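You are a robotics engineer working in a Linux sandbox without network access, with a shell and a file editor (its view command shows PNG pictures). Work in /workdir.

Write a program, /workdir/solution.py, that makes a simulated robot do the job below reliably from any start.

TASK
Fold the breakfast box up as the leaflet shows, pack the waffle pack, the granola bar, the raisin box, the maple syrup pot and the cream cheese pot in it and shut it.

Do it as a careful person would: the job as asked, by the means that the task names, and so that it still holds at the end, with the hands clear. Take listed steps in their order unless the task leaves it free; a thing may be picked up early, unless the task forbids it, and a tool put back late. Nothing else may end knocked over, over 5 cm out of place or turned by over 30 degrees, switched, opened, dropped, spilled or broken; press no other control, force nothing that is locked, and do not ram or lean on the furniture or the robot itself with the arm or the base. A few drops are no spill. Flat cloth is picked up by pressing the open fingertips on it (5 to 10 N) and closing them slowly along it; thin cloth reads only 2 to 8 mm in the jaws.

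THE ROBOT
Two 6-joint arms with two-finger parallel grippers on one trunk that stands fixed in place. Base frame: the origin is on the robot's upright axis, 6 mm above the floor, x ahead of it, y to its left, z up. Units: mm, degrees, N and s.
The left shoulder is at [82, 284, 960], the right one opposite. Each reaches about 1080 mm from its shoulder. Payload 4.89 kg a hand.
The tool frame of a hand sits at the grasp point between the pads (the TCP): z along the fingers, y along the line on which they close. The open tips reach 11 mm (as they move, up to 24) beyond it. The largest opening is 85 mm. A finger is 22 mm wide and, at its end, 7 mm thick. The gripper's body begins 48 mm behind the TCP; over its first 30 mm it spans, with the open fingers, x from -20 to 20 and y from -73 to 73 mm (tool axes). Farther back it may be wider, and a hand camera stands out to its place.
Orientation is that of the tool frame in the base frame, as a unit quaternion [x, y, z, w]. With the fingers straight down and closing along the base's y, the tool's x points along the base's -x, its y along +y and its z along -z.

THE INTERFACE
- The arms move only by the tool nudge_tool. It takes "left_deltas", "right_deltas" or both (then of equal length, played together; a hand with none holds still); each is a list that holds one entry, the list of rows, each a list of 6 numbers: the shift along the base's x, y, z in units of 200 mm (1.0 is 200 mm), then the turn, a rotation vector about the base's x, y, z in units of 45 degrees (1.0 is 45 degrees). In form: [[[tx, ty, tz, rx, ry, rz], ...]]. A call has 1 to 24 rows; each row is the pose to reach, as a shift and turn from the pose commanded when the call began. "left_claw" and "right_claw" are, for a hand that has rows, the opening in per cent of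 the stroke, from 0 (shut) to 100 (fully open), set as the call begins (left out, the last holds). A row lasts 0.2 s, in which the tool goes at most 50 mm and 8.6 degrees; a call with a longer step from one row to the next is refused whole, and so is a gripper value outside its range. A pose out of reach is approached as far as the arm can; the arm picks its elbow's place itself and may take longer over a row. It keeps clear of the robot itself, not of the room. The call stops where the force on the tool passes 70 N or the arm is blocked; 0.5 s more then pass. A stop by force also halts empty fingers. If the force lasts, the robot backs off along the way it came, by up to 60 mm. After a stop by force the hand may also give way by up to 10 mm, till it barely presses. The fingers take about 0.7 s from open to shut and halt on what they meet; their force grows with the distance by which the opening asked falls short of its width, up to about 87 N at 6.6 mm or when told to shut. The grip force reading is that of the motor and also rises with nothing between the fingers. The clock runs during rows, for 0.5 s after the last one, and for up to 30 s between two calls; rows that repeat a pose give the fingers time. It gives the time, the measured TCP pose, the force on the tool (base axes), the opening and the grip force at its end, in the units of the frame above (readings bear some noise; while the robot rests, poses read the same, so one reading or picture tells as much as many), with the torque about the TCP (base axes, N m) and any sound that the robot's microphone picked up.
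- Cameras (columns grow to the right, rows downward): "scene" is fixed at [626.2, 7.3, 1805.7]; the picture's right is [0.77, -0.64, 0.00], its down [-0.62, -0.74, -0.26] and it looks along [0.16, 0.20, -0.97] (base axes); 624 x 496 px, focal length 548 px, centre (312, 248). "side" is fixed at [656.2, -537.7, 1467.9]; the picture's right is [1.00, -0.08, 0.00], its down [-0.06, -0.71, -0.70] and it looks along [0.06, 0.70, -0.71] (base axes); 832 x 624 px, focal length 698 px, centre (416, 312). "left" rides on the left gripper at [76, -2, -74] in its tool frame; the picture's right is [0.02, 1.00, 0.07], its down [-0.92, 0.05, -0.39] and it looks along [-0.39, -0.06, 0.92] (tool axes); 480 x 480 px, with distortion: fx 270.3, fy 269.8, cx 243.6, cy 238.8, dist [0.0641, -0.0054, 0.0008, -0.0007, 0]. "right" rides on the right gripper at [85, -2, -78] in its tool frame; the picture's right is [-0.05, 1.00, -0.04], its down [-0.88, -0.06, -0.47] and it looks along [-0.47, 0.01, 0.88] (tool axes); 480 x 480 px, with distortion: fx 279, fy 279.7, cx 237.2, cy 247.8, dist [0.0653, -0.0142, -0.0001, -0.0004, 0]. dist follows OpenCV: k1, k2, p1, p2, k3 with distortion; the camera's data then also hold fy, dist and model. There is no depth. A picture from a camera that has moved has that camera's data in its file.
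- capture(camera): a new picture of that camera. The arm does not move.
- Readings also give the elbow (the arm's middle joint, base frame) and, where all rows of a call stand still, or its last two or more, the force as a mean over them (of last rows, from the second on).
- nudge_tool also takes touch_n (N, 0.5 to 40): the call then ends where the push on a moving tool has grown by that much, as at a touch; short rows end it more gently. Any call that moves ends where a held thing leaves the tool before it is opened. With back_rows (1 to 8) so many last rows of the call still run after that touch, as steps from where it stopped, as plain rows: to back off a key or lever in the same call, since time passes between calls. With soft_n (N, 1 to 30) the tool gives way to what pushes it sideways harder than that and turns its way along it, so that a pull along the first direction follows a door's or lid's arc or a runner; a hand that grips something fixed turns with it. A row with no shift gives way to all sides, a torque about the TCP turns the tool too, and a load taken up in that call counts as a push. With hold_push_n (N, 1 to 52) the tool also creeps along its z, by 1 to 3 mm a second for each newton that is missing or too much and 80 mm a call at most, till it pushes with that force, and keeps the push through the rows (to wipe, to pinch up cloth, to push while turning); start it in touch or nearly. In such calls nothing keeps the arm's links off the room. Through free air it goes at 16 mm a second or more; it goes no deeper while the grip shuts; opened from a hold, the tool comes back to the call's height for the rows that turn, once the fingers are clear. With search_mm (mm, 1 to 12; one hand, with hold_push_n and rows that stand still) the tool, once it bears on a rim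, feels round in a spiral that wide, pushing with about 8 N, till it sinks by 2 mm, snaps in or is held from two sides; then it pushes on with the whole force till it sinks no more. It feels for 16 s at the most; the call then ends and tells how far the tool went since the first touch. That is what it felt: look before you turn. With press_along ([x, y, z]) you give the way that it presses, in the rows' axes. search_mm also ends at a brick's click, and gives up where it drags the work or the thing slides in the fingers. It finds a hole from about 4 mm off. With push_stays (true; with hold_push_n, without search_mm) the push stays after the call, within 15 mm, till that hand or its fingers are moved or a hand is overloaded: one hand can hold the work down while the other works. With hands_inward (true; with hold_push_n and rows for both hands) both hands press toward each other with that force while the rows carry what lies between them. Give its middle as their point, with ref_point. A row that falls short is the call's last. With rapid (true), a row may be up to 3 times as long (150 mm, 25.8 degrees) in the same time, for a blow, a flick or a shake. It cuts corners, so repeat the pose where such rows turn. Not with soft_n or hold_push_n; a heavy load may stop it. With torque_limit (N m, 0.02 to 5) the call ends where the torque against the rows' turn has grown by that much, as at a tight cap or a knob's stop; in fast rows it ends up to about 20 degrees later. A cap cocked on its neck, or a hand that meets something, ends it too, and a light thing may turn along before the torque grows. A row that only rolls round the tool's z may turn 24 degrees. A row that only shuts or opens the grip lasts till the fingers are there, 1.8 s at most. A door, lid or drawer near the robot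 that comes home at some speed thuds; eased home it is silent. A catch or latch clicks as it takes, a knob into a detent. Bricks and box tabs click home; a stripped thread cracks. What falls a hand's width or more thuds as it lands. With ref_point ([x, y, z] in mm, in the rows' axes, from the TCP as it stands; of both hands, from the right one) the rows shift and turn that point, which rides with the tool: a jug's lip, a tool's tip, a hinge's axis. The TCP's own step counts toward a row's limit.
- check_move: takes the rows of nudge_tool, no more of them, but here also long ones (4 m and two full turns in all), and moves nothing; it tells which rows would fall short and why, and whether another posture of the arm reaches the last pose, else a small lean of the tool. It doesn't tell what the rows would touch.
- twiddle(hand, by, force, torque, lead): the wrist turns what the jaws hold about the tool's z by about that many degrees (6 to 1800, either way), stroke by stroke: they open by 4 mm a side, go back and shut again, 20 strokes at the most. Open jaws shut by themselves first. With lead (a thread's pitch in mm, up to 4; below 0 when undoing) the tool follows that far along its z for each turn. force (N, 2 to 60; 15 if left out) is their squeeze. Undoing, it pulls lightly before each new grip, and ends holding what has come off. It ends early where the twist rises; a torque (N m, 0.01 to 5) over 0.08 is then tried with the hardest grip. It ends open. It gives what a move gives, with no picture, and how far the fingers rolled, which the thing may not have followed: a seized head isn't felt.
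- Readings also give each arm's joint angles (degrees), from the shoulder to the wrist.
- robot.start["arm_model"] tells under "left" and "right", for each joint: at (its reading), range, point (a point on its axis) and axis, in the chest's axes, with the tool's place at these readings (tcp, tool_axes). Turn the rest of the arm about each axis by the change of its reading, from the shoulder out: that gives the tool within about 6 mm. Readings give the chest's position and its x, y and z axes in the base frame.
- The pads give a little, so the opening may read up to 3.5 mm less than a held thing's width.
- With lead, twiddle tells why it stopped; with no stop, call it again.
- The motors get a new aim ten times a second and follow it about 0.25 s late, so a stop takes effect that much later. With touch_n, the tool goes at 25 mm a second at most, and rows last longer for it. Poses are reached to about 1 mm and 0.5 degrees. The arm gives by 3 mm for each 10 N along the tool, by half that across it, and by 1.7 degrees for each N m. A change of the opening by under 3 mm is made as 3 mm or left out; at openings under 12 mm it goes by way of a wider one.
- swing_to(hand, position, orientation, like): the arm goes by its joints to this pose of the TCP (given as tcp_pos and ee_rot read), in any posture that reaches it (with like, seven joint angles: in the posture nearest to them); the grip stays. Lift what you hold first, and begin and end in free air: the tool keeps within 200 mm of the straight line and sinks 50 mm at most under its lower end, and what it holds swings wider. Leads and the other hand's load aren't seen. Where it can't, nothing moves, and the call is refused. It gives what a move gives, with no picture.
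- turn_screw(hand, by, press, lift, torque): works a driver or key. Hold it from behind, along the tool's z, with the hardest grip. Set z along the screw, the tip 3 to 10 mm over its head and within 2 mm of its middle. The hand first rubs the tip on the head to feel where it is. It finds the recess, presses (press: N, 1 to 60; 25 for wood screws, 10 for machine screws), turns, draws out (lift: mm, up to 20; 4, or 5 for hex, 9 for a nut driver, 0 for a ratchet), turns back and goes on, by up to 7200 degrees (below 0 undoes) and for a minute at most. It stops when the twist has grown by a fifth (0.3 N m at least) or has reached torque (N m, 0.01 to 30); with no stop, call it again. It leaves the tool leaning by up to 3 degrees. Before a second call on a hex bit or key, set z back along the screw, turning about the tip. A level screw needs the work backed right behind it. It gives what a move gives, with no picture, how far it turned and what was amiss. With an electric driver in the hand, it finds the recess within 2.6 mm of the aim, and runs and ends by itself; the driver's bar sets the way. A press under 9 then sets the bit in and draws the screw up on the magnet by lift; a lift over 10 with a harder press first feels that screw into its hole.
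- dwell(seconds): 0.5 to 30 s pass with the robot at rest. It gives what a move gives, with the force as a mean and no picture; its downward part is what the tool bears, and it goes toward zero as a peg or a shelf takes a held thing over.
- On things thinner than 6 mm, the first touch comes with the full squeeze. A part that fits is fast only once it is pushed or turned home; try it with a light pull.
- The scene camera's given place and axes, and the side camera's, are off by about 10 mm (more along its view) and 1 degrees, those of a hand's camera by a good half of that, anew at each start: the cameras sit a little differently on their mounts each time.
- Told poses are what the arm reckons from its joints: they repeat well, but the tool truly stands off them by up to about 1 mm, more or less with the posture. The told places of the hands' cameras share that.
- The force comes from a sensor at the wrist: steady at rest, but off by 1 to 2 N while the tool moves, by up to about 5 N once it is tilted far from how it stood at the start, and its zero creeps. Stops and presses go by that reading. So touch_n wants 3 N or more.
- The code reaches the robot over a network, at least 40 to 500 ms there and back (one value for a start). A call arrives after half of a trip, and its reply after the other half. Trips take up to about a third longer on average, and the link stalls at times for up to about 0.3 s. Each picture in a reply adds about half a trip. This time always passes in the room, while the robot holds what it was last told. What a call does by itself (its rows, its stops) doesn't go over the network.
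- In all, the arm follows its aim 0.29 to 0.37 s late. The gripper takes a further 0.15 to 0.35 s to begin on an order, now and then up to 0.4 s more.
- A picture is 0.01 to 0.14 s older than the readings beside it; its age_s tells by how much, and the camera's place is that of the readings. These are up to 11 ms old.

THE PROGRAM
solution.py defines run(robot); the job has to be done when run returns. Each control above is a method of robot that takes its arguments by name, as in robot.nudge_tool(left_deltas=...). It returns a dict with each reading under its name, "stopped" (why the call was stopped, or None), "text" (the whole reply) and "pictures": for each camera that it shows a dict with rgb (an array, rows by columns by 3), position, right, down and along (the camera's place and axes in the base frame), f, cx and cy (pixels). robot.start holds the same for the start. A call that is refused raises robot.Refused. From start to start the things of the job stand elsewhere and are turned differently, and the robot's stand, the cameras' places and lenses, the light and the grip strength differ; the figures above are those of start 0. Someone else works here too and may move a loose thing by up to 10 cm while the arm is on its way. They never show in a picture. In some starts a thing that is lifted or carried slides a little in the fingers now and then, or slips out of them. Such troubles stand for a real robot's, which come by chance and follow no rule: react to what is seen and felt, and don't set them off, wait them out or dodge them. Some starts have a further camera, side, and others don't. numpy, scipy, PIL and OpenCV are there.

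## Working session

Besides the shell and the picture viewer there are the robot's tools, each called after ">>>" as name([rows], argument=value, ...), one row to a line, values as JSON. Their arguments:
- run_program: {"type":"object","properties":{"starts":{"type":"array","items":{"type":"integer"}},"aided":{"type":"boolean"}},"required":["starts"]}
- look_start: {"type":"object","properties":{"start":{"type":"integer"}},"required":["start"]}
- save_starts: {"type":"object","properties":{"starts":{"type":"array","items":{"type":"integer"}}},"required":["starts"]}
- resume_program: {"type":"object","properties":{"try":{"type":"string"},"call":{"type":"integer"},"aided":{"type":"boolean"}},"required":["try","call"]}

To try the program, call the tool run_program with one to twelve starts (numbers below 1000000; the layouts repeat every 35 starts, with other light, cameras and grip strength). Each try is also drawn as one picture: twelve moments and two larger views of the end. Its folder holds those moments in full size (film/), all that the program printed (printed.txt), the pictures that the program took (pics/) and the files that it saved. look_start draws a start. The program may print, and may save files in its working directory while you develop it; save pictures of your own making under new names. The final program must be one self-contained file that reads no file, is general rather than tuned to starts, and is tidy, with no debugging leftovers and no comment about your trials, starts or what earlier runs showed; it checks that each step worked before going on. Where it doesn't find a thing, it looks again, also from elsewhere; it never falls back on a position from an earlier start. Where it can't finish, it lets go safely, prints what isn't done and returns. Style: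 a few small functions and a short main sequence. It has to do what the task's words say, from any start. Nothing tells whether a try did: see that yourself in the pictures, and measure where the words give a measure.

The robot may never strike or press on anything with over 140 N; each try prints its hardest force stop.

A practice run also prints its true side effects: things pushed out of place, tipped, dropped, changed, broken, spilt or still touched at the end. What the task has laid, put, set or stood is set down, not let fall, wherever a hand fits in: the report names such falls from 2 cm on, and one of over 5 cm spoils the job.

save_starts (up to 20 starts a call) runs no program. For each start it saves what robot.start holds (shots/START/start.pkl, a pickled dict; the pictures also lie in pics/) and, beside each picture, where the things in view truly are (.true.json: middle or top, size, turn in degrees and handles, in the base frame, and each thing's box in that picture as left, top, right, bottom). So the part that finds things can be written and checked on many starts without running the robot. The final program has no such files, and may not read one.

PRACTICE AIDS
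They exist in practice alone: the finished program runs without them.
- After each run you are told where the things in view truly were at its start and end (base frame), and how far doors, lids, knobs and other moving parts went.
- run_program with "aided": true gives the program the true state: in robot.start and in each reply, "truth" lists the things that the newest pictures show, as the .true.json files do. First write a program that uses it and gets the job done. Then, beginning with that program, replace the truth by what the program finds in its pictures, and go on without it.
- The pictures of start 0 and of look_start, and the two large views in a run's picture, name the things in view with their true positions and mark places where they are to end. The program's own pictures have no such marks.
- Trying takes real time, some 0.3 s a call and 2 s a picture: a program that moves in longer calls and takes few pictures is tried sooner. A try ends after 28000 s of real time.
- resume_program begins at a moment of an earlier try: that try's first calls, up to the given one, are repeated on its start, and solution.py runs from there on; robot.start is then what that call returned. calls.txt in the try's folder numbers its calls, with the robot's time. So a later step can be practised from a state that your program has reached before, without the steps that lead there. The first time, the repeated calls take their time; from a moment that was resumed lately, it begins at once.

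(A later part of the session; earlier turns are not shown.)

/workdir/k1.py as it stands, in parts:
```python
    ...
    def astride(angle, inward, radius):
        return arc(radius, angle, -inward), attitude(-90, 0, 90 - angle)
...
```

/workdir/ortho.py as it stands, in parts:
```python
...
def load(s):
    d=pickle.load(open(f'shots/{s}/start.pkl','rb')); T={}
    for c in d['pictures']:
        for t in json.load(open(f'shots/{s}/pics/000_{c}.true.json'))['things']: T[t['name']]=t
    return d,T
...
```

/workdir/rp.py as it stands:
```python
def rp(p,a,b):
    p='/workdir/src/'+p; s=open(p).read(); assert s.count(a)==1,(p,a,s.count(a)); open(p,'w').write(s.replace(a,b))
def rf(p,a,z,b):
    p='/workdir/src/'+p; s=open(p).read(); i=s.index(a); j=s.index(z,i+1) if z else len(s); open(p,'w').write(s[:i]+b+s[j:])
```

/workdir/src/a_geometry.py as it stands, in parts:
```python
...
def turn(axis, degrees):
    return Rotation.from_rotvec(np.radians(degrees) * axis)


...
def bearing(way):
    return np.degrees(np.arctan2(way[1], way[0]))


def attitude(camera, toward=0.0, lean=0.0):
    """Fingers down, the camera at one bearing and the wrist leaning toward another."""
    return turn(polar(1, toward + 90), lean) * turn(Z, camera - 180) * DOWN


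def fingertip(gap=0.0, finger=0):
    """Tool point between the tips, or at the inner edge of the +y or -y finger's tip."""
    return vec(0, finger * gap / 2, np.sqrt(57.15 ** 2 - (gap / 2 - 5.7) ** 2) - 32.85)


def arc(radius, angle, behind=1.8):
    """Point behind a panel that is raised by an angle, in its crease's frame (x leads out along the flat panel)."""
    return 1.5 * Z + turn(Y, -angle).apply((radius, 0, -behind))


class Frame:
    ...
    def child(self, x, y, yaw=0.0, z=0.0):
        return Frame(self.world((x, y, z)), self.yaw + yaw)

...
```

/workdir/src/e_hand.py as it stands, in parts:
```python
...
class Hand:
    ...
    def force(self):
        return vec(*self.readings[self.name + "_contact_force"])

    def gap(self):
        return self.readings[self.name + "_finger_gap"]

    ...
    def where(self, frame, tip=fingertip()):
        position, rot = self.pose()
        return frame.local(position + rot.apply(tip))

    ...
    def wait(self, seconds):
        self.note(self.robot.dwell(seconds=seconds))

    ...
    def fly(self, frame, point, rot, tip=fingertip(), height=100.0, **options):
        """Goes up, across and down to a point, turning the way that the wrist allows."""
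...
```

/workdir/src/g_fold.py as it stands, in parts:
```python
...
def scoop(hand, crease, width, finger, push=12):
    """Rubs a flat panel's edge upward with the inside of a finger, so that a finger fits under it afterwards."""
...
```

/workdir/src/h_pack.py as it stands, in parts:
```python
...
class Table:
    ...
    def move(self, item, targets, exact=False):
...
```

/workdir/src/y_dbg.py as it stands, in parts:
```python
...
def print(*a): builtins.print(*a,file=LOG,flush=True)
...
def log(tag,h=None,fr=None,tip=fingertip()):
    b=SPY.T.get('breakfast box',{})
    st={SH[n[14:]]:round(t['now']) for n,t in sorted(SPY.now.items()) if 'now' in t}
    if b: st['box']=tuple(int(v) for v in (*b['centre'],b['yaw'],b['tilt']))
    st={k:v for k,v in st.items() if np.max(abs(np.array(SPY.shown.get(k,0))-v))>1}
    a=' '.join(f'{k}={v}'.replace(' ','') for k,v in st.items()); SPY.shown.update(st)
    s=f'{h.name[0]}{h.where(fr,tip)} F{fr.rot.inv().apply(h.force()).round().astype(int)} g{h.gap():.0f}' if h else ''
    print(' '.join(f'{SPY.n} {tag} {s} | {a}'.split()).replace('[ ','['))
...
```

```bash
cd /workdir; for d in runs/04[34]_*; do grep -B1 -A1 'held thing' $d/log.txt | grep -v -- '--' | cut -c1-30 | tr '\n' '/'; echo; done; grep -h "held thing" runs/0[23]*/log.txt | sort -k3 | uniq -f2 | head -3 | cut -c1-300
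```

```text
294 astride r[-26. -71.1 30.7]/   ! 298 stopped in row 3 (rig/302 pinch r[-25.1 -88.9 11.7] /
308 astride r[-24.8 -71.7 29.6/   ! 313 stopped in row 4 (rig/316 pinch r[-25.4 -88.4 11.8] /
510 astride r[-24.8 -71.7 30.9/   ! 514 stopped in row 3 (rig/   ! 516 stopped in row 4 (rig/519 pinch r[-25.8 -88.2 12.4] /
332 astride r[-25.1 -71.6 29.9/   ! 337 stopped in row 4 (rig/340 pinch r[-25. -87.9 12.2] F/
449 astride r[-24.1 -71.6 31.8/   ! 453 stopped in row 3 (rig/457 pinch r[-24.5 -88.9 12.3] /

285 astride r[-25.3 -71.4 30.7/   ! 289 stopped in row 3 (rig/   ! 291 stopped in row 4 (rig/294 pinch r[-24.4 -87.9 11.5] /
   ! 210 heard: crack stopped in row 1 (right hand): the held thing left the tool; the commanded 
   ! 410 heard: crack stopped in row 1 (right hand): the held thing left the tool; the commanded pose is now the measured one
   ! 154 heard: crack stopped in row 5 (right hand): the held thing left the tool; the commanded 
```

```bash
cd /workdir && cat > t16.py <<'E'
import json,glob,re,sys,numpy as np
for d in sorted(sum([glob.glob(f'runs/{r}_*') for r in sys.argv[1:]],[])):
    try: rows=[json.loads(l) for l in open(d+'/truth.jsonl')]
    except: continue
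    lg=open(d+'/log.txt').read().split('\n'); plans=[]; cur=None
    for l in lg:
        if l.startswith('plan'): cur=l.split()[1]
        m=re.match(r'(\d+) down gap',l)
        if m: plans.append((cur,int(m[1])))
        m=re.match(r'(\d+) drag',l)
        if m: plans.append(('breakfast',int(m[1])))
    last={}; out=[]
    for row in rows:
        n,T=row[:2]; now=row[2] if len(row)>2 else T
        for k in now:
            if k.startswith('breakfast box '): continue
            c=np.array(T[k]['centre'])
            if k in last and np.linalg.norm(c-last[k][1])>6 and not any(p==k.split()[0] and last[k][0]<=m<=n for p,m in plans): out.append((k[:6],last[k][0],n,(c-last[k][1]).round().tolist()))
            last[k]=(n,c)
    print(d[5:],out)
E
python3 t16.py 031 033 043 044
```

```text
031_start15 []
031_start2 []
031_start21 []
031_start25 []
031_start33 []
031_start5 []
033_start0 []
043_start0 []
043_start15 [('granol', 635, 638, [0.0, -89.0, 0.0])]
043_start2 []
043_start4 []
044_start144 [('raisin', 63, 66, [20.0, -7.0, 0.0])]
044_start148 []
044_start151 []
044_start154 []
044_start157 []
044_start162 [('waffle', 64, 68, [-77.0, -39.0, 0.0])]
044_start168 []
044_start173 []
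```

```bash
cd /workdir && grep -E '^(6[2-9][0-9]) |^plan gran' runs/043_start15/log.txt | head -12; echo; sed -n 8,16p runs/044_start144/log.txt; echo; sed -n 8,16p runs/044_start162/log.txt
```

```text
622 down gap51.9 gf4 [-0.4 -0.7 -9.7] yaw0 tilt0 |
629 spot waffl 0.86 err[-0.5 1.3] 0 w-0.0 | box=(785,79,737,-5,0)
632 locate r 0.97 err[-0.5 -1.8 0.2] -0.4 |
635 spot grano 0.94 err[-0.9 0.3] -1 w-0.1 |
plan granola bar 1 ('right', -4, 0, array([797.5,  57. , 756.7]))
638 still 0.05 [-1. 6.2 0. ] -1.7 |
643 spot grano 0.83 err[-1.3 -0.8] -0 w-0.1 |
646 locate r 0.97 err[-0.5 -1.8 0.2] -0.3 |
649 spot grano 0.94 err[-1.3 -0.2] -0 w-0.1 |
plan granola bar 1 ('right', -4, 0, array([797.6,  57. , 756.7]))
652 still 0.83 [0.8 0.6 0. ] 0.1 |
679 ask0.0 gap30.7 gf1 [-1.3 0.7 -8.7] yaw0 tilt0 |

end -613.9999999999999
63 spot raisi 0.98 err[-1.4 0.4] 0 w0.1 |
plan raisin box 20 ('right', -4, 0, array([ 776.4, -117.6,  766.8]))
66 still 0.54 [9.6 0.7 0. ] -0.2 |
71 spot raisi 0.89 err[-1.1 0.4] -0 w0.4 |
74 spot grano 0.93 err[0. 0.1] -1 w0.4 |
plan granola bar 20 ('right', 86, 20, array([ 916.4, -116.4,  766.8]))
78 still 0.84 [1.2 0.5 0. ] 0.4 |
249 ask-10.8 gap33.2 gf2 [-1.1 0.7 -7.8] yaw-19 tilt0 |

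end -592.0
64 spot waffl 0.89 err[0.3 2.9] -1 w0.0 |
plan waffle pack 20 ('right', 36, 0, array([875.3, -23.5, 763.3]))
68 still 0.14 [-1.4 1.6 0. ] -8.0 |
74 spot waffl 0.76 err[-1.1 3. ] 0 w0.1 |
77 spot grano 0.95 err[-1.4 1.9] -1 w-0.6 |
plan granola bar 20 ('right', -4, 0, array([828. , -76.1, 761.3]))
81 still 0.84 [1.8 -1.7 0. ] 0.1 |
124 ask-0.5 gap32.4 gf3 [-0.3 -1. -9.3] yaw1 tilt0 |
```

```bash
cd /workdir; python3 - <<'E'
import glob,re
for d in sorted(glob.glob('runs/04[34]_*')):
    o=[]
    for l in open(d+'/log.txt'):
        m=re.match(r'\d+ (ask|down gap)\S*.*?\[(.*?)\] yaw(\S+) tilt(\d+)',l)
        if m:
            v=[float(x) for x in m[2].split()]
            if m[1]=='ask': a=v
            else: o.append(f"{max(abs(x-y) for x,y in zip(v,a)):.0f}/{m[4]}")
    print(d[9:],*o)
E
python3 - <<'E'
from rp import *
rf('g_fold','def scoop','def fold_panel','''def scoop(hand, crease, width, finger, push):
    """Rubs a flat panel's edge upward with the inside of a finger, so that it stays a little raised; gives the width felt."""
    def felt(angle):
        return crease.rot.inv().apply(hand.force() - free) @ turn(Y, -angle).apply(X)

    tip, rot = fingertip(85, finger), attitude(90 * finger, 0, 5)
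    hand.fly(crease, (width + 7, 0, 8), rot, tip=tip, gap=85, height=80)
    free = hand.force()
    hand.move(crease, ((width + 7, 0, -4), rot), tip=tip, step=6)
    level = hand.where(crease, tip)[2]
    log('down', hand, crease, tip)  #D
    level = level - 1.2 if level > -2.3 else -4.8 - level       # beyond the table's edge nothing bears the finger
    for radius in np.arange(width, width - 16, -1.5):
        hand.move(crease, ((radius, 0, level), rot), tip=tip, step=3)
        if felt(0) > push - 2:
            break
    reached = hand.where(crease, tip)[0] + 1.5
    log('push', hand, crease, tip)  #D
    for angle in range(0, 36, 6):
        radius += np.clip((felt(angle) - push) / 4, -1, 1)
        hand.move(crease, (arc(radius, angle + 6), rot), tip=tip, step=2)
    hand.move(crease, ((width + 10, 0, 30), rot), tip=tip)
    log('off')  #D
    return np.clip(reached, width - 4, width + 2)


def bend(hand, crease, width, finger, angle):
    """Pushes a lifted panel over from beneath and holds it there while its crease sets."""
    def at(a):
        return arc(width - np.interp(a, [5, 45, 70], [5, 7, 11]), a), attitude(90 * finger, 0, np.interp(a, [50, 120], [15, 25]))

    tip, asked = fingertip(85, finger), angle
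    hand.move(crease, ((width + 10, 0, 1), at(0)[1]), *map(at, np.linspace(1, angle, 20)), tip=tip)
    for _ in range(4):
        x, _, z = hand.where(crease, tip)
        asked = min(asked + angle - bearing((x, z - 1.5)), angle + 16)
        hand.move(crease, at(asked), tip=tip)
        hand.wait(2)
    log('dwell', hand, crease, tip)  #D
    hand.move(crease, *map(at, np.linspace(angle, 55, 5)), (at(55)[0] + 50 * Z, at(55)[1]), tip=tip)


''')
rp('g_fold','''    for attempt in range(3):
        crease = box.crease(name).child(0, along + 8 * finger * attempt)
        scoop(hand, crease, width, finger, 12 + 3 * attempt)
        bend(hand, crease, width, finger, angle)
''','''    for farther, push in ((0, 16), (6, 20), (12, 24), (3, 20), (9, 28)):
        crease = box.crease(name).child(0, along + farther * finger)
        bend(hand, crease, scoop(hand, crease, width, finger, push), finger, angle)
''')
rp('g_fold','''    for gap, inward, radius in ((36, 16, 20), (30, 13, 9), (0, 3.4, 10)):
        hand.move(middle, astride(90, inward, radius), tip=fingertip(gap), gap=gap, step=3)
    hand.wait(2)
''','''    for gap, inward, radius in ((36, 16, 20), (30, 13, 6), (0, 3.4, 6)):
        hand.move(middle, astride(90, inward, radius), tip=fingertip(gap), gap=gap, step=3)
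    for _ in range(60):         # the tabs rub on the base, so a weak grip takes its time
        hand.wait(5)
        if hand.gap() < 12:
            break
''')
rp('e_hand','force=40.0','force=45.0')
E
./bd main.py; python3 -c "
print([35*k+l for k,l in zip([5]*12,[14,1,3,5,6,7,9,10,12,13,16,18])])"
```

```text
start0 1/0 1/0 1/0 1/0 1/0 0/0
start15 0/0 1/0 1/0 1/0 1/0 1/0
start2 0/0 2/0 0/0 1/0 2/0
start4 0/0 1/0
start144 1/0 1/0 1/0 1/0 0/0 1/0 1/0
start148 1/0 1/0 2/0 2/0 1/0 1/0
start151 0/0 1/0 0/0 1/0 2/0 0/0
start154 1/0 1/0
start157 0/0 1/0 1/0 1/0 1/0 1/0 1/0
start162 1/0 2/0 1/0 0/0 2/0 1/0 1/0 1/0
start168 1/0 1/0 2/0 1/0 1/0 1/0
start173 0/0 1/0 1/0 1/0 0/0 0/0
[189, 176, 178, 180, 181, 182, 184, 185, 187, 188, 191, 193]Traceback (most recent call last):
  File "<stdin>", line 2, in <module>
  File "/workdir/rp.py", line 4, in rf
    p='/workdir/src/'+p; s=open(p).read(); i=s.index(a); j=s.index(z,i+1) if z else len(s); open(p,'w').write(s[:i]+b+s[j:])
                           ~~~~^^^
FileNotFoundError: [Errno 2] No such file or directory: '/workdir/src/g_fold'
```

```bash
cd /workdir && cat rp.py; python3 - <<'E'
from rp import *
rf('g_fold.py','def scoop','def fold_panel','''def scoop(hand, crease, width, finger, push):
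    """Rubs a flat panel's edge upward with the inside of a finger, so that it stays a little raised; gives the width felt."""
    def felt(angle):
        return crease.rot.inv().apply(hand.force() - free) @ turn(Y, -angle).apply(X)

    tip, rot = fingertip(85, finger), attitude(90 * finger, 0, 5)
    hand.fly(crease, (width + 7, 0, 8), rot, tip=tip, gap=85, height=80)
    free = hand.force()
    hand.move(crease, ((width + 7, 0, -4), rot), tip=tip, step=6)
    level = hand.where(crease, tip)[2]
    log('down', hand, crease, tip)  #D
    level = level - 1.2 if level > -2.3 else -4.8 - level       # beyond the table's edge nothing bears the finger
    for radius in np.arange(width, width - 16, -1.5):
        hand.move(crease, ((radius, 0, level), rot), tip=tip, step=3)
        if felt(0) > push - 2:
            break
    reached = hand.where(crease, tip)[0] + 1.5
    log('push', hand, crease, tip)  #D
    for angle in range(0, 36, 6):
        radius += np.clip((felt(angle) - push) / 4, -1, 1)
        hand.move(crease, (arc(radius, angle + 6), rot), tip=tip, step=2)
    hand.move(crease, ((width + 10, 0, 30), rot), tip=tip)
    log('off')  #D
    return np.clip(reached, width - 4, width + 2)


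def bend(hand, crease, width, finger, angle):
    """Pushes a lifted panel over from beneath and holds it there while its crease sets."""
    def at(a):
        return arc(width - np.interp(a, [5, 45, 70], [5, 7, 11]), a), attitude(90 * finger, 0, np.interp(a, [50, 120], [15, 25]))

    tip, asked = fingertip(85, finger), angle
    hand.move(crease, ((width + 10, 0, 1), at(0)[1]), *map(at, np.linspace(1, angle, 20)), tip=tip)
    for _ in range(4):
        x, _, z = hand.where(crease, tip)
        asked = min(asked + angle - bearing((x, z - 1.5)), angle + 16)
        hand.move(crease, at(asked), tip=tip)
        hand.wait(2)
    log('dwell', hand, crease, tip)  #D
    hand.move(crease, *map(at, np.linspace(angle, 55, 5)), (at(55)[0] + 50 * Z, at(55)[1]), tip=tip)


''')
rp('g_fold.py','''    for attempt in range(3):
        crease = box.crease(name).child(0, along + 8 * finger * attempt)
        scoop(hand, crease, width, finger, 12 + 3 * attempt)
        bend(hand, crease, width, finger, angle)
''','''    for farther, push in ((0, 16), (6, 20), (12, 24), (3, 20), (9, 28)):
        crease = box.crease(name).child(0, along + farther * finger)
        bend(hand, crease, scoop(hand, crease, width, finger, push), finger, angle)
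''')
rp('g_fold.py','''    for gap, inward, radius in ((36, 16, 20), (30, 13, 9), (0, 3.4, 10)):
        hand.move(middle, astride(90, inward, radius), tip=fingertip(gap), gap=gap, step=3)
    hand.wait(2)
''','''    for gap, inward, radius in ((36, 16, 20), (30, 13, 6), (0, 3.4, 6)):
        hand.move(middle, astride(90, inward, radius), tip=fingertip(gap), gap=gap, step=3)
    for _ in range(60):         # the tabs rub on the base, so a weak grip takes its time
        hand.wait(5)
        if hand.gap() < 12:
            break
''')
rp('e_hand.py','force=40.0','force=45.0')
E
./bd main.py
```

```text
def rp(p,a,b):
    p='/workdir/src/'+p; s=open(p).read(); assert s.count(a)==1,(p,a,s.count(a)); open(p,'w').write(s.replace(a,b))
def rf(p,a,z,b):
    p='/workdir/src/'+p; s=open(p).read(); i=s.index(a); j=s.index(z,i+1) if z else len(s); open(p,'w').write(s[:i]+b+s[j:])
```

>>> run_program(starts=[154,176,178,180,181,182,184,185], aided=true)

```text
start 154: the program ran to its end; ended at 1918 s after 944 calls; force stops 0; side effects: none; picture: runs/048_start154/film.png
truly, at the start (base frame, mm): breakfast box middle [757.0, 261.0, 733.0], turned 49.0 degrees; waffle pack middle [846.0, -2.0, 742.0], turned -116.0 degrees; breakfast box inside top [756.0, 263.0, 734.0], turned 49.0 degrees; granola bar middle [777.0, -216.0, 740.0], turned -14.0 degrees; raisin box middle [660.0, -10.0, 740.0], turned 155.0 degrees; maple syrup pot middle [856.0, -139.0, 740.0], turned 109.0 degrees; cream cheese pot middle [1013.0, 70.0, 740.0], turned -10.0 degrees; breakfast box left back ear middle [584.0, 242.0, 733.0], turned to 0.0 degrees (shut 90.0, open 0.0); breakfast box back wall middle [668.0, 339.0, 733.0], turned to -0.0 degrees (shut 90.0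, open 0.0); breakfast box left lid wing middle [503.0, 327.0, 733.0], turned to 0.0 degrees (shut 90.0, open 0.0); breakfast box lid middle [583.0, 413.0, 733.0], turned to -0.0 degrees (shut 90.0, open 0.0); breakfast box left side middle [673.0, 165.0, 733.0], turned to 0.0 degrees (shut 90.0, open 0.0); breakfast box lid flap middle [501.0, 484.0, 733.0], turned to -0.0 degrees (shut 90.0, open 0.0); breakfast box right lid wing middle [657.0, 504.0, 733.0], turned to 0.0 degrees (shut 90.0, open 0.0); breakfast box right back ear middle [752.0, 435.0, 733.0], turned to 0.0 degrees (shut 90.0, open 0.0); breakfast box right side middle [841.0, 358.0, 733.0], turned to 0.0 degrees (shut 90.0, open 0.0)
truly, at the end (base frame, mm): breakfast box middle [702.0, 197.0, 733.0], turned 0.0 degrees; waffle pack middle [658.0, 177.0, 745.0], turned 91.0 degrees; breakfast box inside top [702.0, 199.0, 734.0], turned 0.0 degrees; granola bar middle [718.0, 180.0, 743.0], turned 91.0 degrees; raisin box middle [687.0, 256.0, 743.0], turned -179.0 degrees; maple syrup pot middle [768.0, 168.0, 743.0], turned 170.0 degrees; cream cheese pot middle [765.0, 232.0, 743.0], turned 20.0 degrees; breakfast box left back ear middle [629.0, 285.0, 760.0], turned to 89.5 degrees (shut 90.0, open 0.0); breakfast box back wall middle [701.0, 290.0, 760.0], turned to 87.6 degrees (shut 90.0, open 0.0); breakfast box left lid wing middle [605.0, 200.0, 766.0], turned to 90.0 degrees (shut 90.0, open 0.0); breakfast box left side middle [600.0, 197.0, 760.0], turned to 89.7 degrees (shut 90.0, open 0.0); breakfast box lid middle [702.0, 205.0, 787.0], turned to 91.7 degrees (shut 90.0, open 0.0); breakfast box right back ear middle [774.0, 286.0, 760.0], turned to 89.5 degrees (shut 90.0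, open 0.0)
truly, parts that move: breakfast box left back ear turns from 90 (shut) to 0 (open) degrees: 0 at the start, -22.2 to 147.2 on the way, 89.5 at the end; breakfast box back wall turns from 90 (shut) to 0 (open) degrees: -0 at the start, -0.1 to 90.5 on the way, 87.6 at the end; breakfast box left lid wing turns from 90 (shut) to 0 (open) degrees: 0 at the start, 0 to 162.1 on the way, 90 at the end; breakfast box lid turns from 90 (shut) to 0 (open) degrees: -0 at the start, -1 to 91.7 on the way, 91.7 at the end; breakfast box left side turns from 90 (shut) to 0 (open) degrees: 0 at the start, 0 to 150.4 on the way, 89.7 at the end; breakfast box lid flap turns from 90 (shut) to 0 (open) degrees: -0 at the start, -0 to 120.7 on the way, 88 at the end; breakfast box right lid wing turns from 90 (shut) to 0 (open) degrees: 0 at the start, 0 to 160.1 on the way, 94.8 at the end; breakfast box right back ear turns from 90 (shut) to 0 (open) degrees: 0 at the start, -46.4 to 147.1 on the way, 89.5 at the end

start 176: the program ran to its end; ended at 1481 s after 768 calls; force stops 0; side effects: none; picture: runs/048_start176/film.png
truly, at the start (base frame, mm): breakfast box middle [752.0, 206.0, 744.0], turned 10.0 degrees; waffle pack middle [998.0, 97.0, 752.0], turned 124.0 degrees; breakfast box inside top [752.0, 208.0, 745.0], turned 10.0 degrees; granola bar middle [827.0, -163.0, 751.0], turned -166.0 degrees; raisin box middle [787.0, -79.0, 751.0], turned -68.0 degrees; maple syrup pot middle [690.0, -74.0, 751.0], turned 101.0 degrees; cream cheese pot middle [689.0, -176.0, 751.0], turned -9.0 degrees; breakfast box left back ear middle [606.0, 300.0, 744.0], turned to 0.0 degrees (shut 90.0, open 0.0); breakfast box back wall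 middle [732.0, 322.0, 744.0], turned to -0.0 degrees (shut 90.0, open 0.0); breakfast box left lid wing middle [595.0, 417.0, 744.0], turned to 0.0 degrees (shut 90.0, open 0.0); breakfast box lid middle [712.0, 434.0, 744.0], turned to 0.0 degrees (shut 90.0, open 0.0); breakfast box left side middle [626.0, 184.0, 744.0], turned to 0.0 degrees (shut 90.0, open 0.0); breakfast box right back ear middle [858.0, 344.0, 744.0], turned to 0.0 degrees (shut 90.0, open 0.0); breakfast box right lid wing middle [827.0, 458.0, 744.0], turned to 0.0 degrees (shut 90.0, open 0.0); breakfast box lid flap middle [693.0, 541.0, 744.0], turned to 0.0 degrees (shut 90.0, open 0.0); breakfast box right side middle [878.0, 228.0, 744.0], turned to 0.0 degrees (shut 90.0, open 0.0)
truly, at the end (base frame, mm): breakfast box middle [688.0, 151.0, 744.0], turned 3.0 degrees; waffle pack middle [645.0, 128.0, 755.0], turned 92.0 degrees; breakfast box inside top [688.0, 153.0, 745.0], turned 3.0 degrees; granola bar middle [705.0, 133.0, 754.0], turned 93.0 degrees; raisin box middle [672.0, 210.0, 754.0], turned 2.0 degrees; maple syrup pot middle [750.0, 124.0, 754.0], turned 2.0 degrees; cream cheese pot middle [750.0, 190.0, 754.0], turned 2.0 degrees; breakfast box left back ear middle [611.0, 236.0, 770.0], turned to 89.5 degrees (shut 90.0, open 0.0); breakfast box back wall middle [683.0, 244.0, 770.0], turned to 87.5 degrees (shut 90.0, open 0.0); breakfast box left lid wing middle [591.0, 150.0, 778.0], turned to 90.3 degrees (shut 90.0, open 0.0); breakfast box left side middle [586.0, 146.0, 770.0], turned to 89.8 degrees (shut 90.0, open 0.0); breakfast box right back ear middle [756.0, 243.0, 770.0], turned to 89.5 degrees (shut 90.0, open 0.0); breakfast box lid middle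 [688.0, 159.0, 799.0], turned to 91.3 degrees (shut 90.0, open 0.0)
truly, parts that move: breakfast box left back ear turns from 90 (shut) to 0 (open) degrees: 0 at the start, -17.9 to 146.9 on the way, 89.5 at the end; breakfast box back wall turns from 90 (shut) to 0 (open) degrees: -0 at the start, -0.2 to 90.5 on the way, 87.5 at the end; breakfast box left lid wing turns from 90 (shut) to 0 (open) degrees: 0 at the start, 0 to 152 on the way, 90.3 at the end; breakfast box lid turns from 90 (shut) to 0 (open) degrees: 0 at the start, -0.5 to 91.3 on the way, 91.3 at the end; breakfast box left side turns from 90 (shut) to 0 (open) degrees: 0 at the start, 0 to 148.6 on the way, 89.8 at the end; breakfast box right back ear turns from 90 (shut) to 0 (open) degrees: 0 at the start, -28 to 145.9 on the way, 89.5 at the end; breakfast box right lid wing turns from 90 (shut) to 0 (open) degrees: 0 at the start, 0 to 156.8 on the way, 93.7 at the end; breakfast box lid flap turns from 90 (shut) to 0 (open) degrees: 0 at the start, 0 to 117.8 on the way, 88.2 at the end

start 178: the program ran to its end; ended at 1342 s after 719 calls; force stops 0; side effects: none; picture: runs/048_start178/film.png
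truly, at the start (base frame, mm): breakfast box middle [750.0, 134.0, 750.0], turned 22.0 degrees; waffle pack middle [863.0, -221.0, 758.0], turned -30.0 degrees; breakfast box inside top [750.0, 135.0, 752.0], turned 22.0 degrees; granola bar middle [965.0, -111.0, 758.0], turned -8.0 degrees; raisin box middle [671.0, -134.0, 758.0], turned -126.0 degrees; maple syrup pot middle [795.0, -275.0, 759.0], turned -135.0 degrees; cream cheese pot middle [757.0, -137.0, 759.0], turned -154.0 degrees; breakfast box left back ear middle [588.0, 195.0, 750.0], turned to 0.0 degrees (shut 90.0, open 0.0); breakfast box left side middle [632.0, 86.0, 750.0], turned to 0.0 degrees (shut 90.0, open 0.0); breakfast box back wall middle [706.0, 243.0, 750.0], turned to -0.0 degrees (shut 90.0, open 0.0); breakfast box left lid wing middle [553.0, 307.0, 750.0], turned to 0.0 degrees (shut 90.0, open 0.0); breakfast box lid middle [664.0, 348.0, 750.0], turned to 0.0 degrees (shut 90.0, open 0.0); breakfast box left front ear middle [676.0, -23.0, 750.0], turned to -0.0 degrees (shut 90.0, open 0.0); breakfast box front wall middle [795.0, 24.0, 750.0], turned to -0.0 degrees (shut 90.0, open 0.0); breakfast box right back ear middle [825.0, 291.0, 750.0], turned to 0.0 degrees (shut 90.0, open 0.0); breakfast box right side middle [869.0, 182.0, 750.0], turned to 0.0 degrees (shut 90.0, open 0.0)
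truly, at the end (base frame, mm): breakfast box middle [722.0, 105.0, 750.0], turned -6.0 degrees; waffle pack middle [676.0, 91.0, 761.0], turned 84.0 degrees; breakfast box inside top [722.0, 107.0, 752.0], turned -6.0 degrees; granola bar middle [735.0, 86.0, 761.0], turned 84.0 degrees; raisin box middle [713.0, 165.0, 761.0], turned 174.0 degrees; maple syrup pot middle [780.0, 70.0, 762.0], turned -6.0 degrees; cream cheese pot middle [788.0, 135.0, 762.0], turned 173.0 degrees; breakfast box left back ear middle [658.0, 201.0, 777.0], turned to 89.5 degrees (shut 90.0, open 0.0); breakfast box back wall middle [731.0, 198.0, 777.0], turned to 87.6 degrees (shut 90.0, open 0.0); breakfast box left lid wing middle [625.0, 119.0, 784.0], turned to 89.5 degrees (shut 90.0, open 0.0); breakfast box left side middle [620.0, 116.0, 777.0], turned to 89.4 degrees (shut 90.0, open 0.0)
truly, parts that move: breakfast box left back ear turns from 90 (shut) to 0 (open) degrees: 0 at the start, -13.1 to 147.5 on the way, 89.5 at the end; breakfast box left side turns from 90 (shut) to 0 (open) degrees: 0 at the start, 0 to 146.7 on the way, 89.4 at the end; breakfast box back wall turns from 90 (shut) to 0 (open) degrees: -0 at the start, -0.3 to 90.5 on the way, 87.6 at the end; breakfast box left lid wing turns from 90 (shut) to 0 (open) degrees: 0 at the start, 0 to 150.3 on the way, 89.5 at the end; breakfast box lid turns from 90 (shut) to 0 (open) degrees: 0 at the start, -0.8 to 91.8 on the way, 91.8 at the end; breakfast box left front ear turns from 90 (shut) to 0 (open) degrees: -0 at the start, -27.9 to 146.9 on the way, 89.6 at the end; breakfast box front wall turns from 90 (shut) to 0 (open) degrees: -0 at the start, -0 to 90.5 on the way, 89.5 at the end; breakfast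 box right back ear turns from 90 (shut) to 0 (open) degrees: 0 at the start, -40 to 146.3 on the way, 89.5 at the end

start 180: the program ran to its end; ended at 1328 s after 739 calls; force stops 0; side effects: none; picture: runs/048_start180/film.png
truly, at the start (base frame, mm): breakfast box middle [775.0, 98.0, 750.0], turned 20.0 degrees; waffle pack middle [934.0, -321.0, 759.0], turned -66.0 degrees; breakfast box inside top [774.0, 99.0, 752.0], turned 20.0 degrees; granola bar middle [800.0, -206.0, 757.0], turned 47.0 degrees; raisin box middle [789.0, -355.0, 757.0], turned -72.0 degrees; maple syrup pot middle [631.0, -202.0, 759.0], turned 23.0 degrees; cream cheese pot middle [901.0, -426.0, 759.0], turned 35.0 degrees; breakfast box left back ear middle [614.0, 165.0, 750.0], turned to 0.0 degrees (shut 90.0, open 0.0); breakfast box left lid wing middle [584.0, 279.0, 750.0], turned to 0.0 degrees (shut 90.0, open 0.0); breakfast box left side middle [654.0, 54.0, 750.0], turned to 0.0 degrees (shut 90.0, open 0.0); breakfast box back wall middle [734.0, 209.0, 750.0], turned to -0.0 degrees (shut 90.0, open 0.0); breakfast box lid middle [696.0, 315.0, 750.0], turned to -0.0 degrees (shut 90.0, open 0.0); breakfast box left front ear middle [694.0, -56.0, 750.0], turned to -0.0 degrees (shut 90.0, open 0.0); breakfast box lid flap middle [659.0, 417.0, 750.0], turned to 0.0 degrees (shut 90.0, open 0.0); breakfast box front wall middle [815.0, -13.0, 750.0], turned to -0.0 degrees (shut 90.0, open 0.0)
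truly, at the end (base frame, mm): breakfast box middle [737.0, 77.0, 750.0], turned -10.0 degrees; waffle pack middle [689.0, 65.0, 762.0], turned 79.0 degrees; breakfast box inside top [737.0, 79.0, 752.0], turned -10.0 degrees; granola bar middle [748.0, 57.0, 760.0], turned 79.0 degrees; raisin box middle [733.0, 137.0, 760.0], turned 170.0 degrees; maple syrup pot middle [792.0, 36.0, 762.0], turned -11.0 degrees; cream cheese pot middle [803.0, 100.0, 762.0], turned -161.0 degrees; breakfast box left back ear middle [681.0, 177.0, 777.0], turned to 89.5 degrees (shut 90.0, open 0.0); breakfast box back wall middle [753.0, 168.0, 777.0], turned to 87.6 degrees (shut 90.0, open 0.0); breakfast box left lid wing middle [642.0, 98.0, 783.0], turned to 89.6 degrees (shut 90.0, open 0.0)
truly, parts that move: breakfast box left back ear turns from 90 (shut) to 0 (open) degrees: 0 at the start, -12.3 to 147.4 on the way, 89.5 at the end; breakfast box left lid wing turns from 90 (shut) to 0 (open) degrees: 0 at the start, 0 to 150.1 on the way, 89.6 at the end; breakfast box left side turns from 90 (shut) to 0 (open) degrees: 0 at the start, 0 to 145.9 on the way, 89.2 at the end; breakfast box back wall turns from 90 (shut) to 0 (open) degrees: -0 at the start, -0.2 to 90.5 on the way, 87.6 at the end; breakfast box lid turns from 90 (shut) to 0 (open) degrees: -0 at the start, -1.5 to 92 on the way, 92 at the end; breakfast box left front ear turns from 90 (shut) to 0 (open) degrees: -0 at the start, -27.1 to 147.3 on the way, 89.6 at the end; breakfast box lid flap turns from 90 (shut) to 0 (open) degrees: 0 at the start, 0 to 118.7 on the way, 87.7 at the end; breakfast box front wall turns from 90 (shut) to 0 (open) degrees: -0 at the start, -0 to 90.5 on the way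, 89.5 at the end

start 181: the program ran to its end; ended at 1387 s after 710 calls; force stops 0; side effects: none; picture: runs/048_start181/film.png
truly, at the start (base frame, mm): breakfast box middle [760.0, 257.0, 739.0], turned 21.0 degrees; waffle pack middle [822.0, -185.0, 748.0], turned -36.0 degrees; breakfast box inside top [760.0, 258.0, 740.0], turned 21.0 degrees; granola bar middle [929.0, -143.0, 746.0], turned 8.0 degrees; raisin box middle [813.0, -47.0, 746.0], turned -29.0 degrees; maple syrup pot middle [910.0, 16.0, 747.0], turned 117.0 degrees; cream cheese pot middle [992.0, -8.0, 747.0], turned 172.0 degrees; breakfast box left back ear middle [598.0, 320.0, 739.0], turned to 0.0 degrees (shut 90.0, open 0.0); breakfast box left lid wing middle [565.0, 433.0, 739.0], turned to 0.0 degrees (shut 90.0, open 0.0); breakfast box back wall middle [717.0, 367.0, 739.0], turned to -0.0 degrees (shut 90.0, open 0.0); breakfast box lid middle [677.0, 472.0, 739.0], turned to -0.0 degrees (shut 90.0, open 0.0); breakfast box left side middle [641.0, 210.0, 739.0], turned to 0.0 degrees (shut 90.0, open 0.0); breakfast box lid flap middle [637.0, 574.0, 739.0], turned to -0.0 degrees (shut 90.0, open 0.0); breakfast box right lid wing middle [785.0, 518.0, 739.0], turned to 0.0 degrees (shut 90.0, open 0.0); breakfast box right back ear middle [837.0, 413.0, 739.0], turned to 0.0 degrees (shut 90.0, open 0.0); breakfast box right side middle [880.0, 303.0, 739.0], turned to 0.0 degrees (shut 90.0, open 0.0)
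truly, at the end (base frame, mm): breakfast box middle [696.0, 142.0, 739.0], turned 5.0 degrees; waffle pack middle [654.0, 117.0, 751.0], turned 95.0 degrees; breakfast box inside top [696.0, 144.0, 740.0], turned 5.0 degrees; granola bar middle [713.0, 127.0, 749.0], turned 95.0 degrees; raisin box middle [676.0, 201.0, 749.0], turned -175.0 degrees; maple syrup pot middle [763.0, 118.0, 750.0], turned 93.0 degrees; cream cheese pot middle [757.0, 184.0, 750.0], turned -147.0 degrees; breakfast box left back ear middle [617.0, 224.0, 766.0], turned to 89.6 degrees (shut 90.0, open 0.0); breakfast box back wall middle [689.0, 233.0, 766.0], turned to 89.8 degrees (shut 90.0, open 0.0); breakfast box left lid wing middle [600.0, 135.0, 772.0], turned to 90.6 degrees (shut 90.0, open 0.0); breakfast box right back ear middle [761.0, 236.0, 766.0], turned to 89.6 degrees (shut 90.0, open 0.0); breakfast box left side middle [595.0, 133.0, 766.0], turned to 89.2 degrees (shut 90.0, open 0.0); breakfast box lid middle [696.0, 147.0, 793.0], turned to 89.6 degrees (shut 90.0, open 0.0)
truly, parts that move: breakfast box left back ear turns from 90 (shut) to 0 (open) degrees: 0 at the start, -28 to 146.6 on the way, 89.6 at the end; breakfast box left lid wing turns from 90 (shut) to 0 (open) degrees: 0 at the start, 0 to 159.9 on the way, 90.6 at the end; breakfast box back wall turns from 90 (shut) to 0 (open) degrees: -0 at the start, -0.3 to 90.5 on the way, 89.8 at the end; breakfast box lid turns from 90 (shut) to 0 (open) degrees: -0 at the start, -0.9 to 89.6 on the way, 89.6 at the end; breakfast box left side turns from 90 (shut) to 0 (open) degrees: 0 at the start, 0 to 153.1 on the way, 89.2 at the end; breakfast box lid flap turns from 90 (shut) to 0 (open)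 degrees: -0 at the start, -0 to 119.9 on the way, 90.5 at the end; breakfast box right lid wing turns from 90 (shut) to 0 (open) degrees: 0 at the start, 0 to 160.2 on the way, 96 at the end; breakfast box right back ear turns from 90 (shut) to 0 (open) degrees: 0 at the start, -32.4 to 147.2 on the way, 89.6 at the end

start 182: the program ran to its end; ended at 1230 s after 707 calls; force stops 0; side effects: none; picture: runs/048_start182/film.png
truly, at the start (base frame, mm): breakfast box middle [782.0, 180.0, 737.0], turned -1.0 degrees; waffle pack middle [803.0, -186.0, 745.0], turned 141.0 degrees; breakfast box inside top [782.0, 182.0, 738.0], turned -1.0 degrees; granola bar middle [921.0, -160.0, 744.0], turned -101.0 degrees; raisin box middle [821.0, -76.0, 744.0], turned 168.0 degrees; maple syrup pot middle [706.0, -101.0, 745.0], turned -95.0 degrees; cream cheese pot middle [680.0, -188.0, 745.0], turned 137.0 degrees; breakfast box left back ear middle [657.0, 301.0, 737.0], turned to 0.0 degrees (shut 90.0, open 0.0); breakfast box left lid wing middle [669.0, 418.0, 737.0], turned to 0.0 degrees (shut 90.0, open 0.0); breakfast box back wall middle [785.0, 299.0, 737.0], turned to -0.0 degrees (shut 90.0, open 0.0); breakfast box left side middle [654.0, 183.0, 737.0], turned to 0.0 degrees (shut 90.0, open 0.0); breakfast box lid middle [787.0, 412.0, 737.0], turned to 0.0 degrees (shut 90.0, open 0.0); breakfast box lid flap middle [789.0, 520.0, 737.0], turned to 0.0 degrees (shut 90.0, open 0.0); breakfast box left front ear middle [652.0, 66.0, 737.0], turned to -0.0 degrees (shut 90.0, open 0.0); breakfast box right back ear middle [913.0, 295.0, 737.0], turned to 0.0 degrees (shut 90.0, open 0.0); breakfast box right lid wing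 middle [905.0, 413.0, 737.0], turned to 0.0 degrees (shut 90.0, open 0.0)
truly, at the end (base frame, mm): breakfast box middle [714.0, 121.0, 737.0], turned 5.0 degrees; waffle pack middle [672.0, 98.0, 748.0], turned 95.0 degrees; breakfast box inside top [714.0, 123.0, 738.0], turned 5.0 degrees; granola bar middle [732.0, 105.0, 747.0], turned 95.0 degrees; raisin box middle [695.0, 179.0, 747.0], turned -175.0 degrees; maple syrup pot middle [780.0, 97.0, 748.0], turned -177.0 degrees; cream cheese pot middle [775.0, 163.0, 748.0], turned 4.0 degrees; breakfast box left back ear middle [635.0, 204.0, 763.0], turned to 89.5 degrees (shut 90.0, open 0.0); breakfast box back wall middle [707.0, 214.0, 763.0], turned to 87.5 degrees (shut 90.0, open 0.0); breakfast box left lid wing middle [617.0, 117.0, 771.0], turned to 90.5 degrees (shut 90.0, open 0.0); breakfast box right back ear middle [779.0, 215.0, 763.0], turned to 89.5 degrees (shut 90.0, open 0.0); breakfast box left side middle [613.0, 113.0, 763.0], turned to 89.9 degrees (shut 90.0, open 0.0); breakfast box lid middle [714.0, 129.0, 792.0], turned to 90.9 degrees (shut 90.0, open 0.0)
truly, parts that move: breakfast box left back ear turns from 90 (shut) to 0 (open) degrees: 0 at the start, -28.2 to 147.1 on the way, 89.5 at the end; breakfast box left lid wing turns from 90 (shut) to 0 (open) degrees: 0 at the start, 0 to 160.9 on the way, 90.5 at the end; breakfast box back wall turns from 90 (shut) to 0 (open) degrees: -0 at the start, -0.1 to 90.5 on the way, 87.5 at the end; breakfast box left side turns from 90 (shut) to 0 (open) degrees: 0 at the start, 0 to 153.7 on the way, 89.9 at the end; breakfast box lid turns from 90 (shut) to 0 (open) degrees: 0 at the start, -1.3 to 90.9 on the way,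 90.9 at the end; breakfast box lid flap turns from 90 (shut) to 0 (open) degrees: 0 at the start, 0 to 121.1 on the way, 88.6 at the end; breakfast box left front ear turns from 90 (shut) to 0 (open) degrees: -0 at the start, -54.8 to 146.8 on the way, 89.6 at the end; breakfast box right back ear turns from 90 (shut) to 0 (open) degrees: 0 at the start, -30.2 to 146.9 on the way, 89.5 at the end

start 184: the program ran to its end; ended at 1397 s after 721 calls; force stops 0; side effects: none; picture: runs/048_start184/film.png
truly, at the start (base frame, mm): breakfast box middle [794.0, 174.0, 740.0], turned 6.0 degrees; waffle pack middle [922.0, -261.0, 748.0], turned -170.0 degrees; breakfast box inside top [793.0, 176.0, 741.0], turned 6.0 degrees; granola bar middle [842.0, -140.0, 748.0], turned -41.0 degrees; raisin box middle [733.0, -265.0, 747.0], turned 25.0 degrees; maple syrup pot middle [693.0, -101.0, 748.0], turned -141.0 degrees; cream cheese pot middle [667.0, -212.0, 748.0], turned -71.0 degrees; breakfast box left side middle [666.0, 161.0, 740.0], turned to 0.0 degrees (shut 90.0, open 0.0); breakfast box left back ear middle [654.0, 278.0, 740.0], turned to 0.0 degrees (shut 90.0, open 0.0); breakfast box left front ear middle [679.0, 44.0, 740.0], turned to -0.0 degrees (shut 90.0, open 0.0); breakfast box inner wall middle [812.0, -2.0, 740.0], turned to -0.0 degrees (shut 90.0, open 0.0); breakfast box left lid wing middle [652.0, 395.0, 740.0], turned to 0.0 degrees (shut 90.0, open 0.0); breakfast box wall top middle [809.0, 27.0, 740.0], turned to -0.0 degrees (shut 90.0, open 0.0); breakfast box back wall middle [781.0, 292.0, 740.0], turned to -0.0 degrees (shut 90.0, open 0.0); breakfast box front wall middle [806.0, 57.0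, 740.0], turned to -0.0 degrees (shut 90.0, open 0.0)
truly, at the end (base frame, mm): breakfast box middle [703.0, 127.0, 740.0], turned -8.0 degrees; waffle pack middle [657.0, 112.0, 751.0], turned 82.0 degrees; breakfast box inside top [703.0, 129.0, 741.0], turned -8.0 degrees; granola bar middle [719.0, 105.0, 751.0], turned 82.0 degrees; raisin box middle [697.0, 187.0, 750.0], turned 173.0 degrees; maple syrup pot middle [765.0, 88.0, 751.0], turned -9.0 degrees; cream cheese pot middle [774.0, 153.0, 751.0], turned 172.0 degrees; breakfast box left back ear middle [644.0, 225.0, 766.0], turned to 89.5 degrees (shut 90.0, open 0.0); breakfast box back wall middle [716.0, 219.0, 766.0], turned to 87.6 degrees (shut 90.0, open 0.0); breakfast box left lid wing middle [607.0, 144.0, 773.0], turned to 89.3 degrees (shut 90.0, open 0.0); breakfast box left side middle [602.0, 141.0, 766.0], turned to 89.8 degrees (shut 90.0, open 0.0); breakfast box lid middle [704.0, 134.0, 794.0], turned to 91.6 degrees (shut 90.0, open 0.0); breakfast box right back ear middle [787.0, 205.0, 767.0], turned to 89.5 degrees (shut 90.0, open 0.0)
truly, parts that move: breakfast box left side turns from 90 (shut) to 0 (open) degrees: 0 at the start, 0 to 149.7 on the way, 89.8 at the end; breakfast box left back ear turns from 90 (shut) to 0 (open) degrees: 0 at the start, -19.4 to 147 on the way, 89.5 at the end; breakfast box left front ear turns from 90 (shut) to 0 (open) degrees: -0 at the start, -40.2 to 146.8 on the way, 89.6 at the end; breakfast box inner wall turns from 90 (shut) to 0 (open) degrees: -0 at the start, -0 to 109.2 on the way, 90.7 at the end; breakfast box left lid wing turns from 90 (shut) to 0 (open) degrees: 0 at the start, 0 to 149.4 on the way, 89.3 at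 the end; breakfast box wall top turns from 90 (shut) to 0 (open) degrees: -0 at the start, -0 to 98.5 on the way, 88.5 at the end; breakfast box back wall turns from 90 (shut) to 0 (open) degrees: -0 at the start, -0.1 to 90.5 on the way, 87.6 at the end; breakfast box front wall turns from 90 (shut) to 0 (open) degrees: -0 at the start, -0 to 90.5 on the way, 89.5 at the end

start 185: the program ran to its end; ended at 1631 s after 790 calls; force stops 0; side effects: none; picture: runs/048_start185/film.png
truly, at the start (base frame, mm): breakfast box middle [738.0, 231.0, 735.0], turned -3.0 degrees; waffle pack middle [970.0, -6.0, 743.0], turned -82.0 degrees; breakfast box inside top [739.0, 233.0, 737.0], turned -3.0 degrees; granola bar middle [899.0, -111.0, 743.0], turned -94.0 degrees; raisin box middle [690.0, -117.0, 742.0], turned 166.0 degrees; maple syrup pot middle [786.0, -197.0, 744.0], turned -142.0 degrees; cream cheese pot middle [789.0, -63.0, 744.0], turned 93.0 degrees; breakfast box left side middle [610.0, 237.0, 735.0], turned to 0.0 degrees (shut 90.0, open 0.0); breakfast box left back ear middle [616.0, 354.0, 735.0], turned to 0.0 degrees (shut 90.0, open 0.0); breakfast box left front ear middle [605.0, 120.0, 735.0], turned to -0.0 degrees (shut 90.0, open 0.0); breakfast box back wall middle [744.0, 349.0, 735.0], turned to -0.0 degrees (shut 90.0, open 0.0); breakfast box left lid wing middle [632.0, 471.0, 735.0], turned to 0.0 degrees (shut 90.0, open 0.0); breakfast box front wall middle [733.0, 113.0, 735.0], turned to -0.0 degrees (shut 90.0, open 0.0); breakfast box wall top middle [732.0, 83.0, 735.0], turned to -0.0 degrees (shut 90.0, open 0.0); breakfast box lid middle [749.0, 462.0, 735.0], turned to 0.0 degrees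 (shut 90.0, open 0.0); breakfast box inner wall middle [730.0, 54.0, 735.0], turned to -0.0 degrees (shut 90.0, open 0.0)
truly, at the end (base frame, mm): breakfast box middle [720.0, 104.0, 735.0], turned 1.0 degrees; waffle pack middle [676.0, 83.0, 746.0], turned 91.0 degrees; breakfast box inside top [720.0, 105.0, 737.0], turned 1.0 degrees; granola bar middle [735.0, 85.0, 746.0], turned 91.0 degrees; raisin box middle [705.0, 163.0, 745.0], turned -179.0 degrees; maple syrup pot middle [783.0, 75.0, 747.0], turned 0.0 degrees; cream cheese pot middle [782.0, 141.0, 747.0], turned 0.0 degrees; breakfast box left back ear middle [647.0, 191.0, 762.0], turned to 89.5 degrees (shut 90.0, open 0.0); breakfast box back wall middle [719.0, 196.0, 762.0], turned to 87.6 degrees (shut 90.0, open 0.0); breakfast box left lid wing middle [623.0, 106.0, 768.0], turned to 90.3 degrees (shut 90.0, open 0.0)
truly, parts that move: breakfast box left side turns from 90 (shut) to 0 (open) degrees: 0 at the start, 0 to 148.8 on the way, 89.7 at the end; breakfast box left back ear turns from 90 (shut) to 0 (open) degrees: 0 at the start, -17.6 to 146.8 on the way, 89.5 at the end; breakfast box left front ear turns from 90 (shut) to 0 (open) degrees: -0 at the start, -36.7 to 147 on the way, 89.6 at the end; breakfast box back wall turns from 90 (shut) to 0 (open) degrees: -0 at the start, -0.1 to 90.5 on the way, 87.6 at the end; breakfast box left lid wing turns from 90 (shut) to 0 (open) degrees: 0 at the start, 0 to 152.5 on the way, 90.3 at the end; breakfast box front wall turns from 90 (shut) to 0 (open) degrees: -0 at the start, -0 to 90.5 on the way, 89.5 at the end; breakfast box wall top turns from 90 (shut) to 0 (open) degrees: -0 at the start, -0 to 98.5 on the way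, 92 at the end; breakfast box lid turns from 90 (shut) to 0 (open) degrees: 0 at the start, -0.9 to 91.7 on the way, 91.7 at the end
```

```bash
cd /workdir; ./sm 048; python3 t16.py 048
```

```text
start154 7 moves; gf 1 2 2 1 1 0 1 ; seen 115 90 95 115 70 90 ; minloc 0.71; The box is folded, packed and shut.
start176 6 moves; gf 3 1 2 1 3 3 ; seen 80 85 95 115 70 90 ; minloc 0.70; The box is folded, packed and shut.
start178 5 moves; gf 1 2 2 1 2 ; seen 80 90 95 115 70 90 ; minloc 0.73; The box is folded, packed and shut.
   ! 508 stopped in row 16 (right hand): the force on the tool changed by as much as
start180 5 moves; gf 2 5 2 1 1 ; seen 80 90 95 115 70 90 ; minloc 0.70; The box is folded, packed and shut.
   ! 519 stopped in row 16 (right hand): the force on the tool changed by as much as
   ! 696 stopped in row 16 (right hand): the force on the tool changed by as much as
start181 5 moves; gf 3 2 1 1 2 ; seen 80 85 95 75 70 90 ; minloc 0.65; The box is folded, packed and shut.
start182 5 moves; gf 2 3 3 1 3 ; seen 80 85 95 115 70 88 ; minloc 0.69; The box is folded, packed and shut.
start184 5 moves; gf 2 1 1 1 2 ; seen 90 85 90 115 70 90 ; minloc 0.70; The box is folded, packed and shut.
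start185 6 moves; gf 2 1 2 2 2 1 ; seen 80 90 95 115 70 90 ; minloc 0.71; The box is folded, packed and shut.
048_start154 []
048_start176 []
048_start178 []
048_start180 [('breakf', 706, 736, [-1.0, -6.0, 0.0]), ('maple ', 706, 736, [-1.0, -6.0, 0.0])]
048_start181 []
048_start182 []
048_start184 []
048_start185 []
```

```bash
cd /workdir; ls v | head -50; ls shots | wc -l; cat shots/3/pics/*scene*.true.json | python3 -c "
import json,sys
d=json.load(sys.stdin)
print([t['name'] for t in (d if isinstance(d,list) else d['things'])])"; sed -n 1,30p ortho.py
```

```text
a.png
b.png
outline.npy
scene0.png
scene12.png
scene24.png
side0.png
55
['breakfast box', 'waffle pack', 'breakfast box inside', 'granola bar', 'raisin box', 'maple syrup pot', 'cream cheese pot', 'breakfast box left back ear', 'breakfast box left side', 'breakfast box left lid wing', 'breakfast box back wall', 'breakfast box lid', 'breakfast box left front ear', 'breakfast box front wall', 'breakfast box right back ear', 'breakfast box lid flap']
import pickle,cv2,numpy as np,json,os
def load(s):
    d=pickle.load(open(f'shots/{s}/start.pkl','rb')); T={}
    for c in d['pictures']:
        for t in json.load(open(f'shots/{s}/pics/000_{c}.true.json'))['things']: T[t['name']]=t
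    return d,T
if __name__=='__main__':
  ims=[]
  for s in range(35):
    d,T=load(s); p=d['pictures']['scene']; z=T['breakfast box']['centre'][2]
    xs=np.arange(1250,450,-4.);ys=np.arange(750,-550,-4.)
    P=np.stack(list(np.meshgrid(xs,ys,indexing='ij'))+[np.full((len(xs),len(ys)),z)],-1)-p['position']
    w=P@p['along'];u=P@p['right']/w*p['f']+p['cx'];v=P@p['down']/w*p['f']+p['cy']
    im=cv2.remap(p['rgb'][:,:,::-1],u.astype('f'),v.astype('f'),1)
    for y0 in (420,-420): cv2.circle(im,(int((750-y0)/4),int((1250-60)/4)),225,(255,255,255),1)
    cv2.putText(im,str(s),(5,20),0,.7,(0,255,255),2); ims.append(im)
  ims.append(ims[0]*0)
  cv2.imwrite('v/a.png',np.vstack([np.hstack(ims[i:i+6]) for i in range(0,36,6)]))
  for s in (0,35,70,2,37,72,107,14,49,84,33,68,103,1001,1002,1003,1004,1005,1006,1007,1008,1009,1010,1011):
    d,T=load(s); print(s,s%35,list(d['pictures']),T['breakfast box']['centre'],T['breakfast box']['yaw'],T['breakfast box']['size'],T['waffle pack']['centre'],T['waffle pack']['size'])
```

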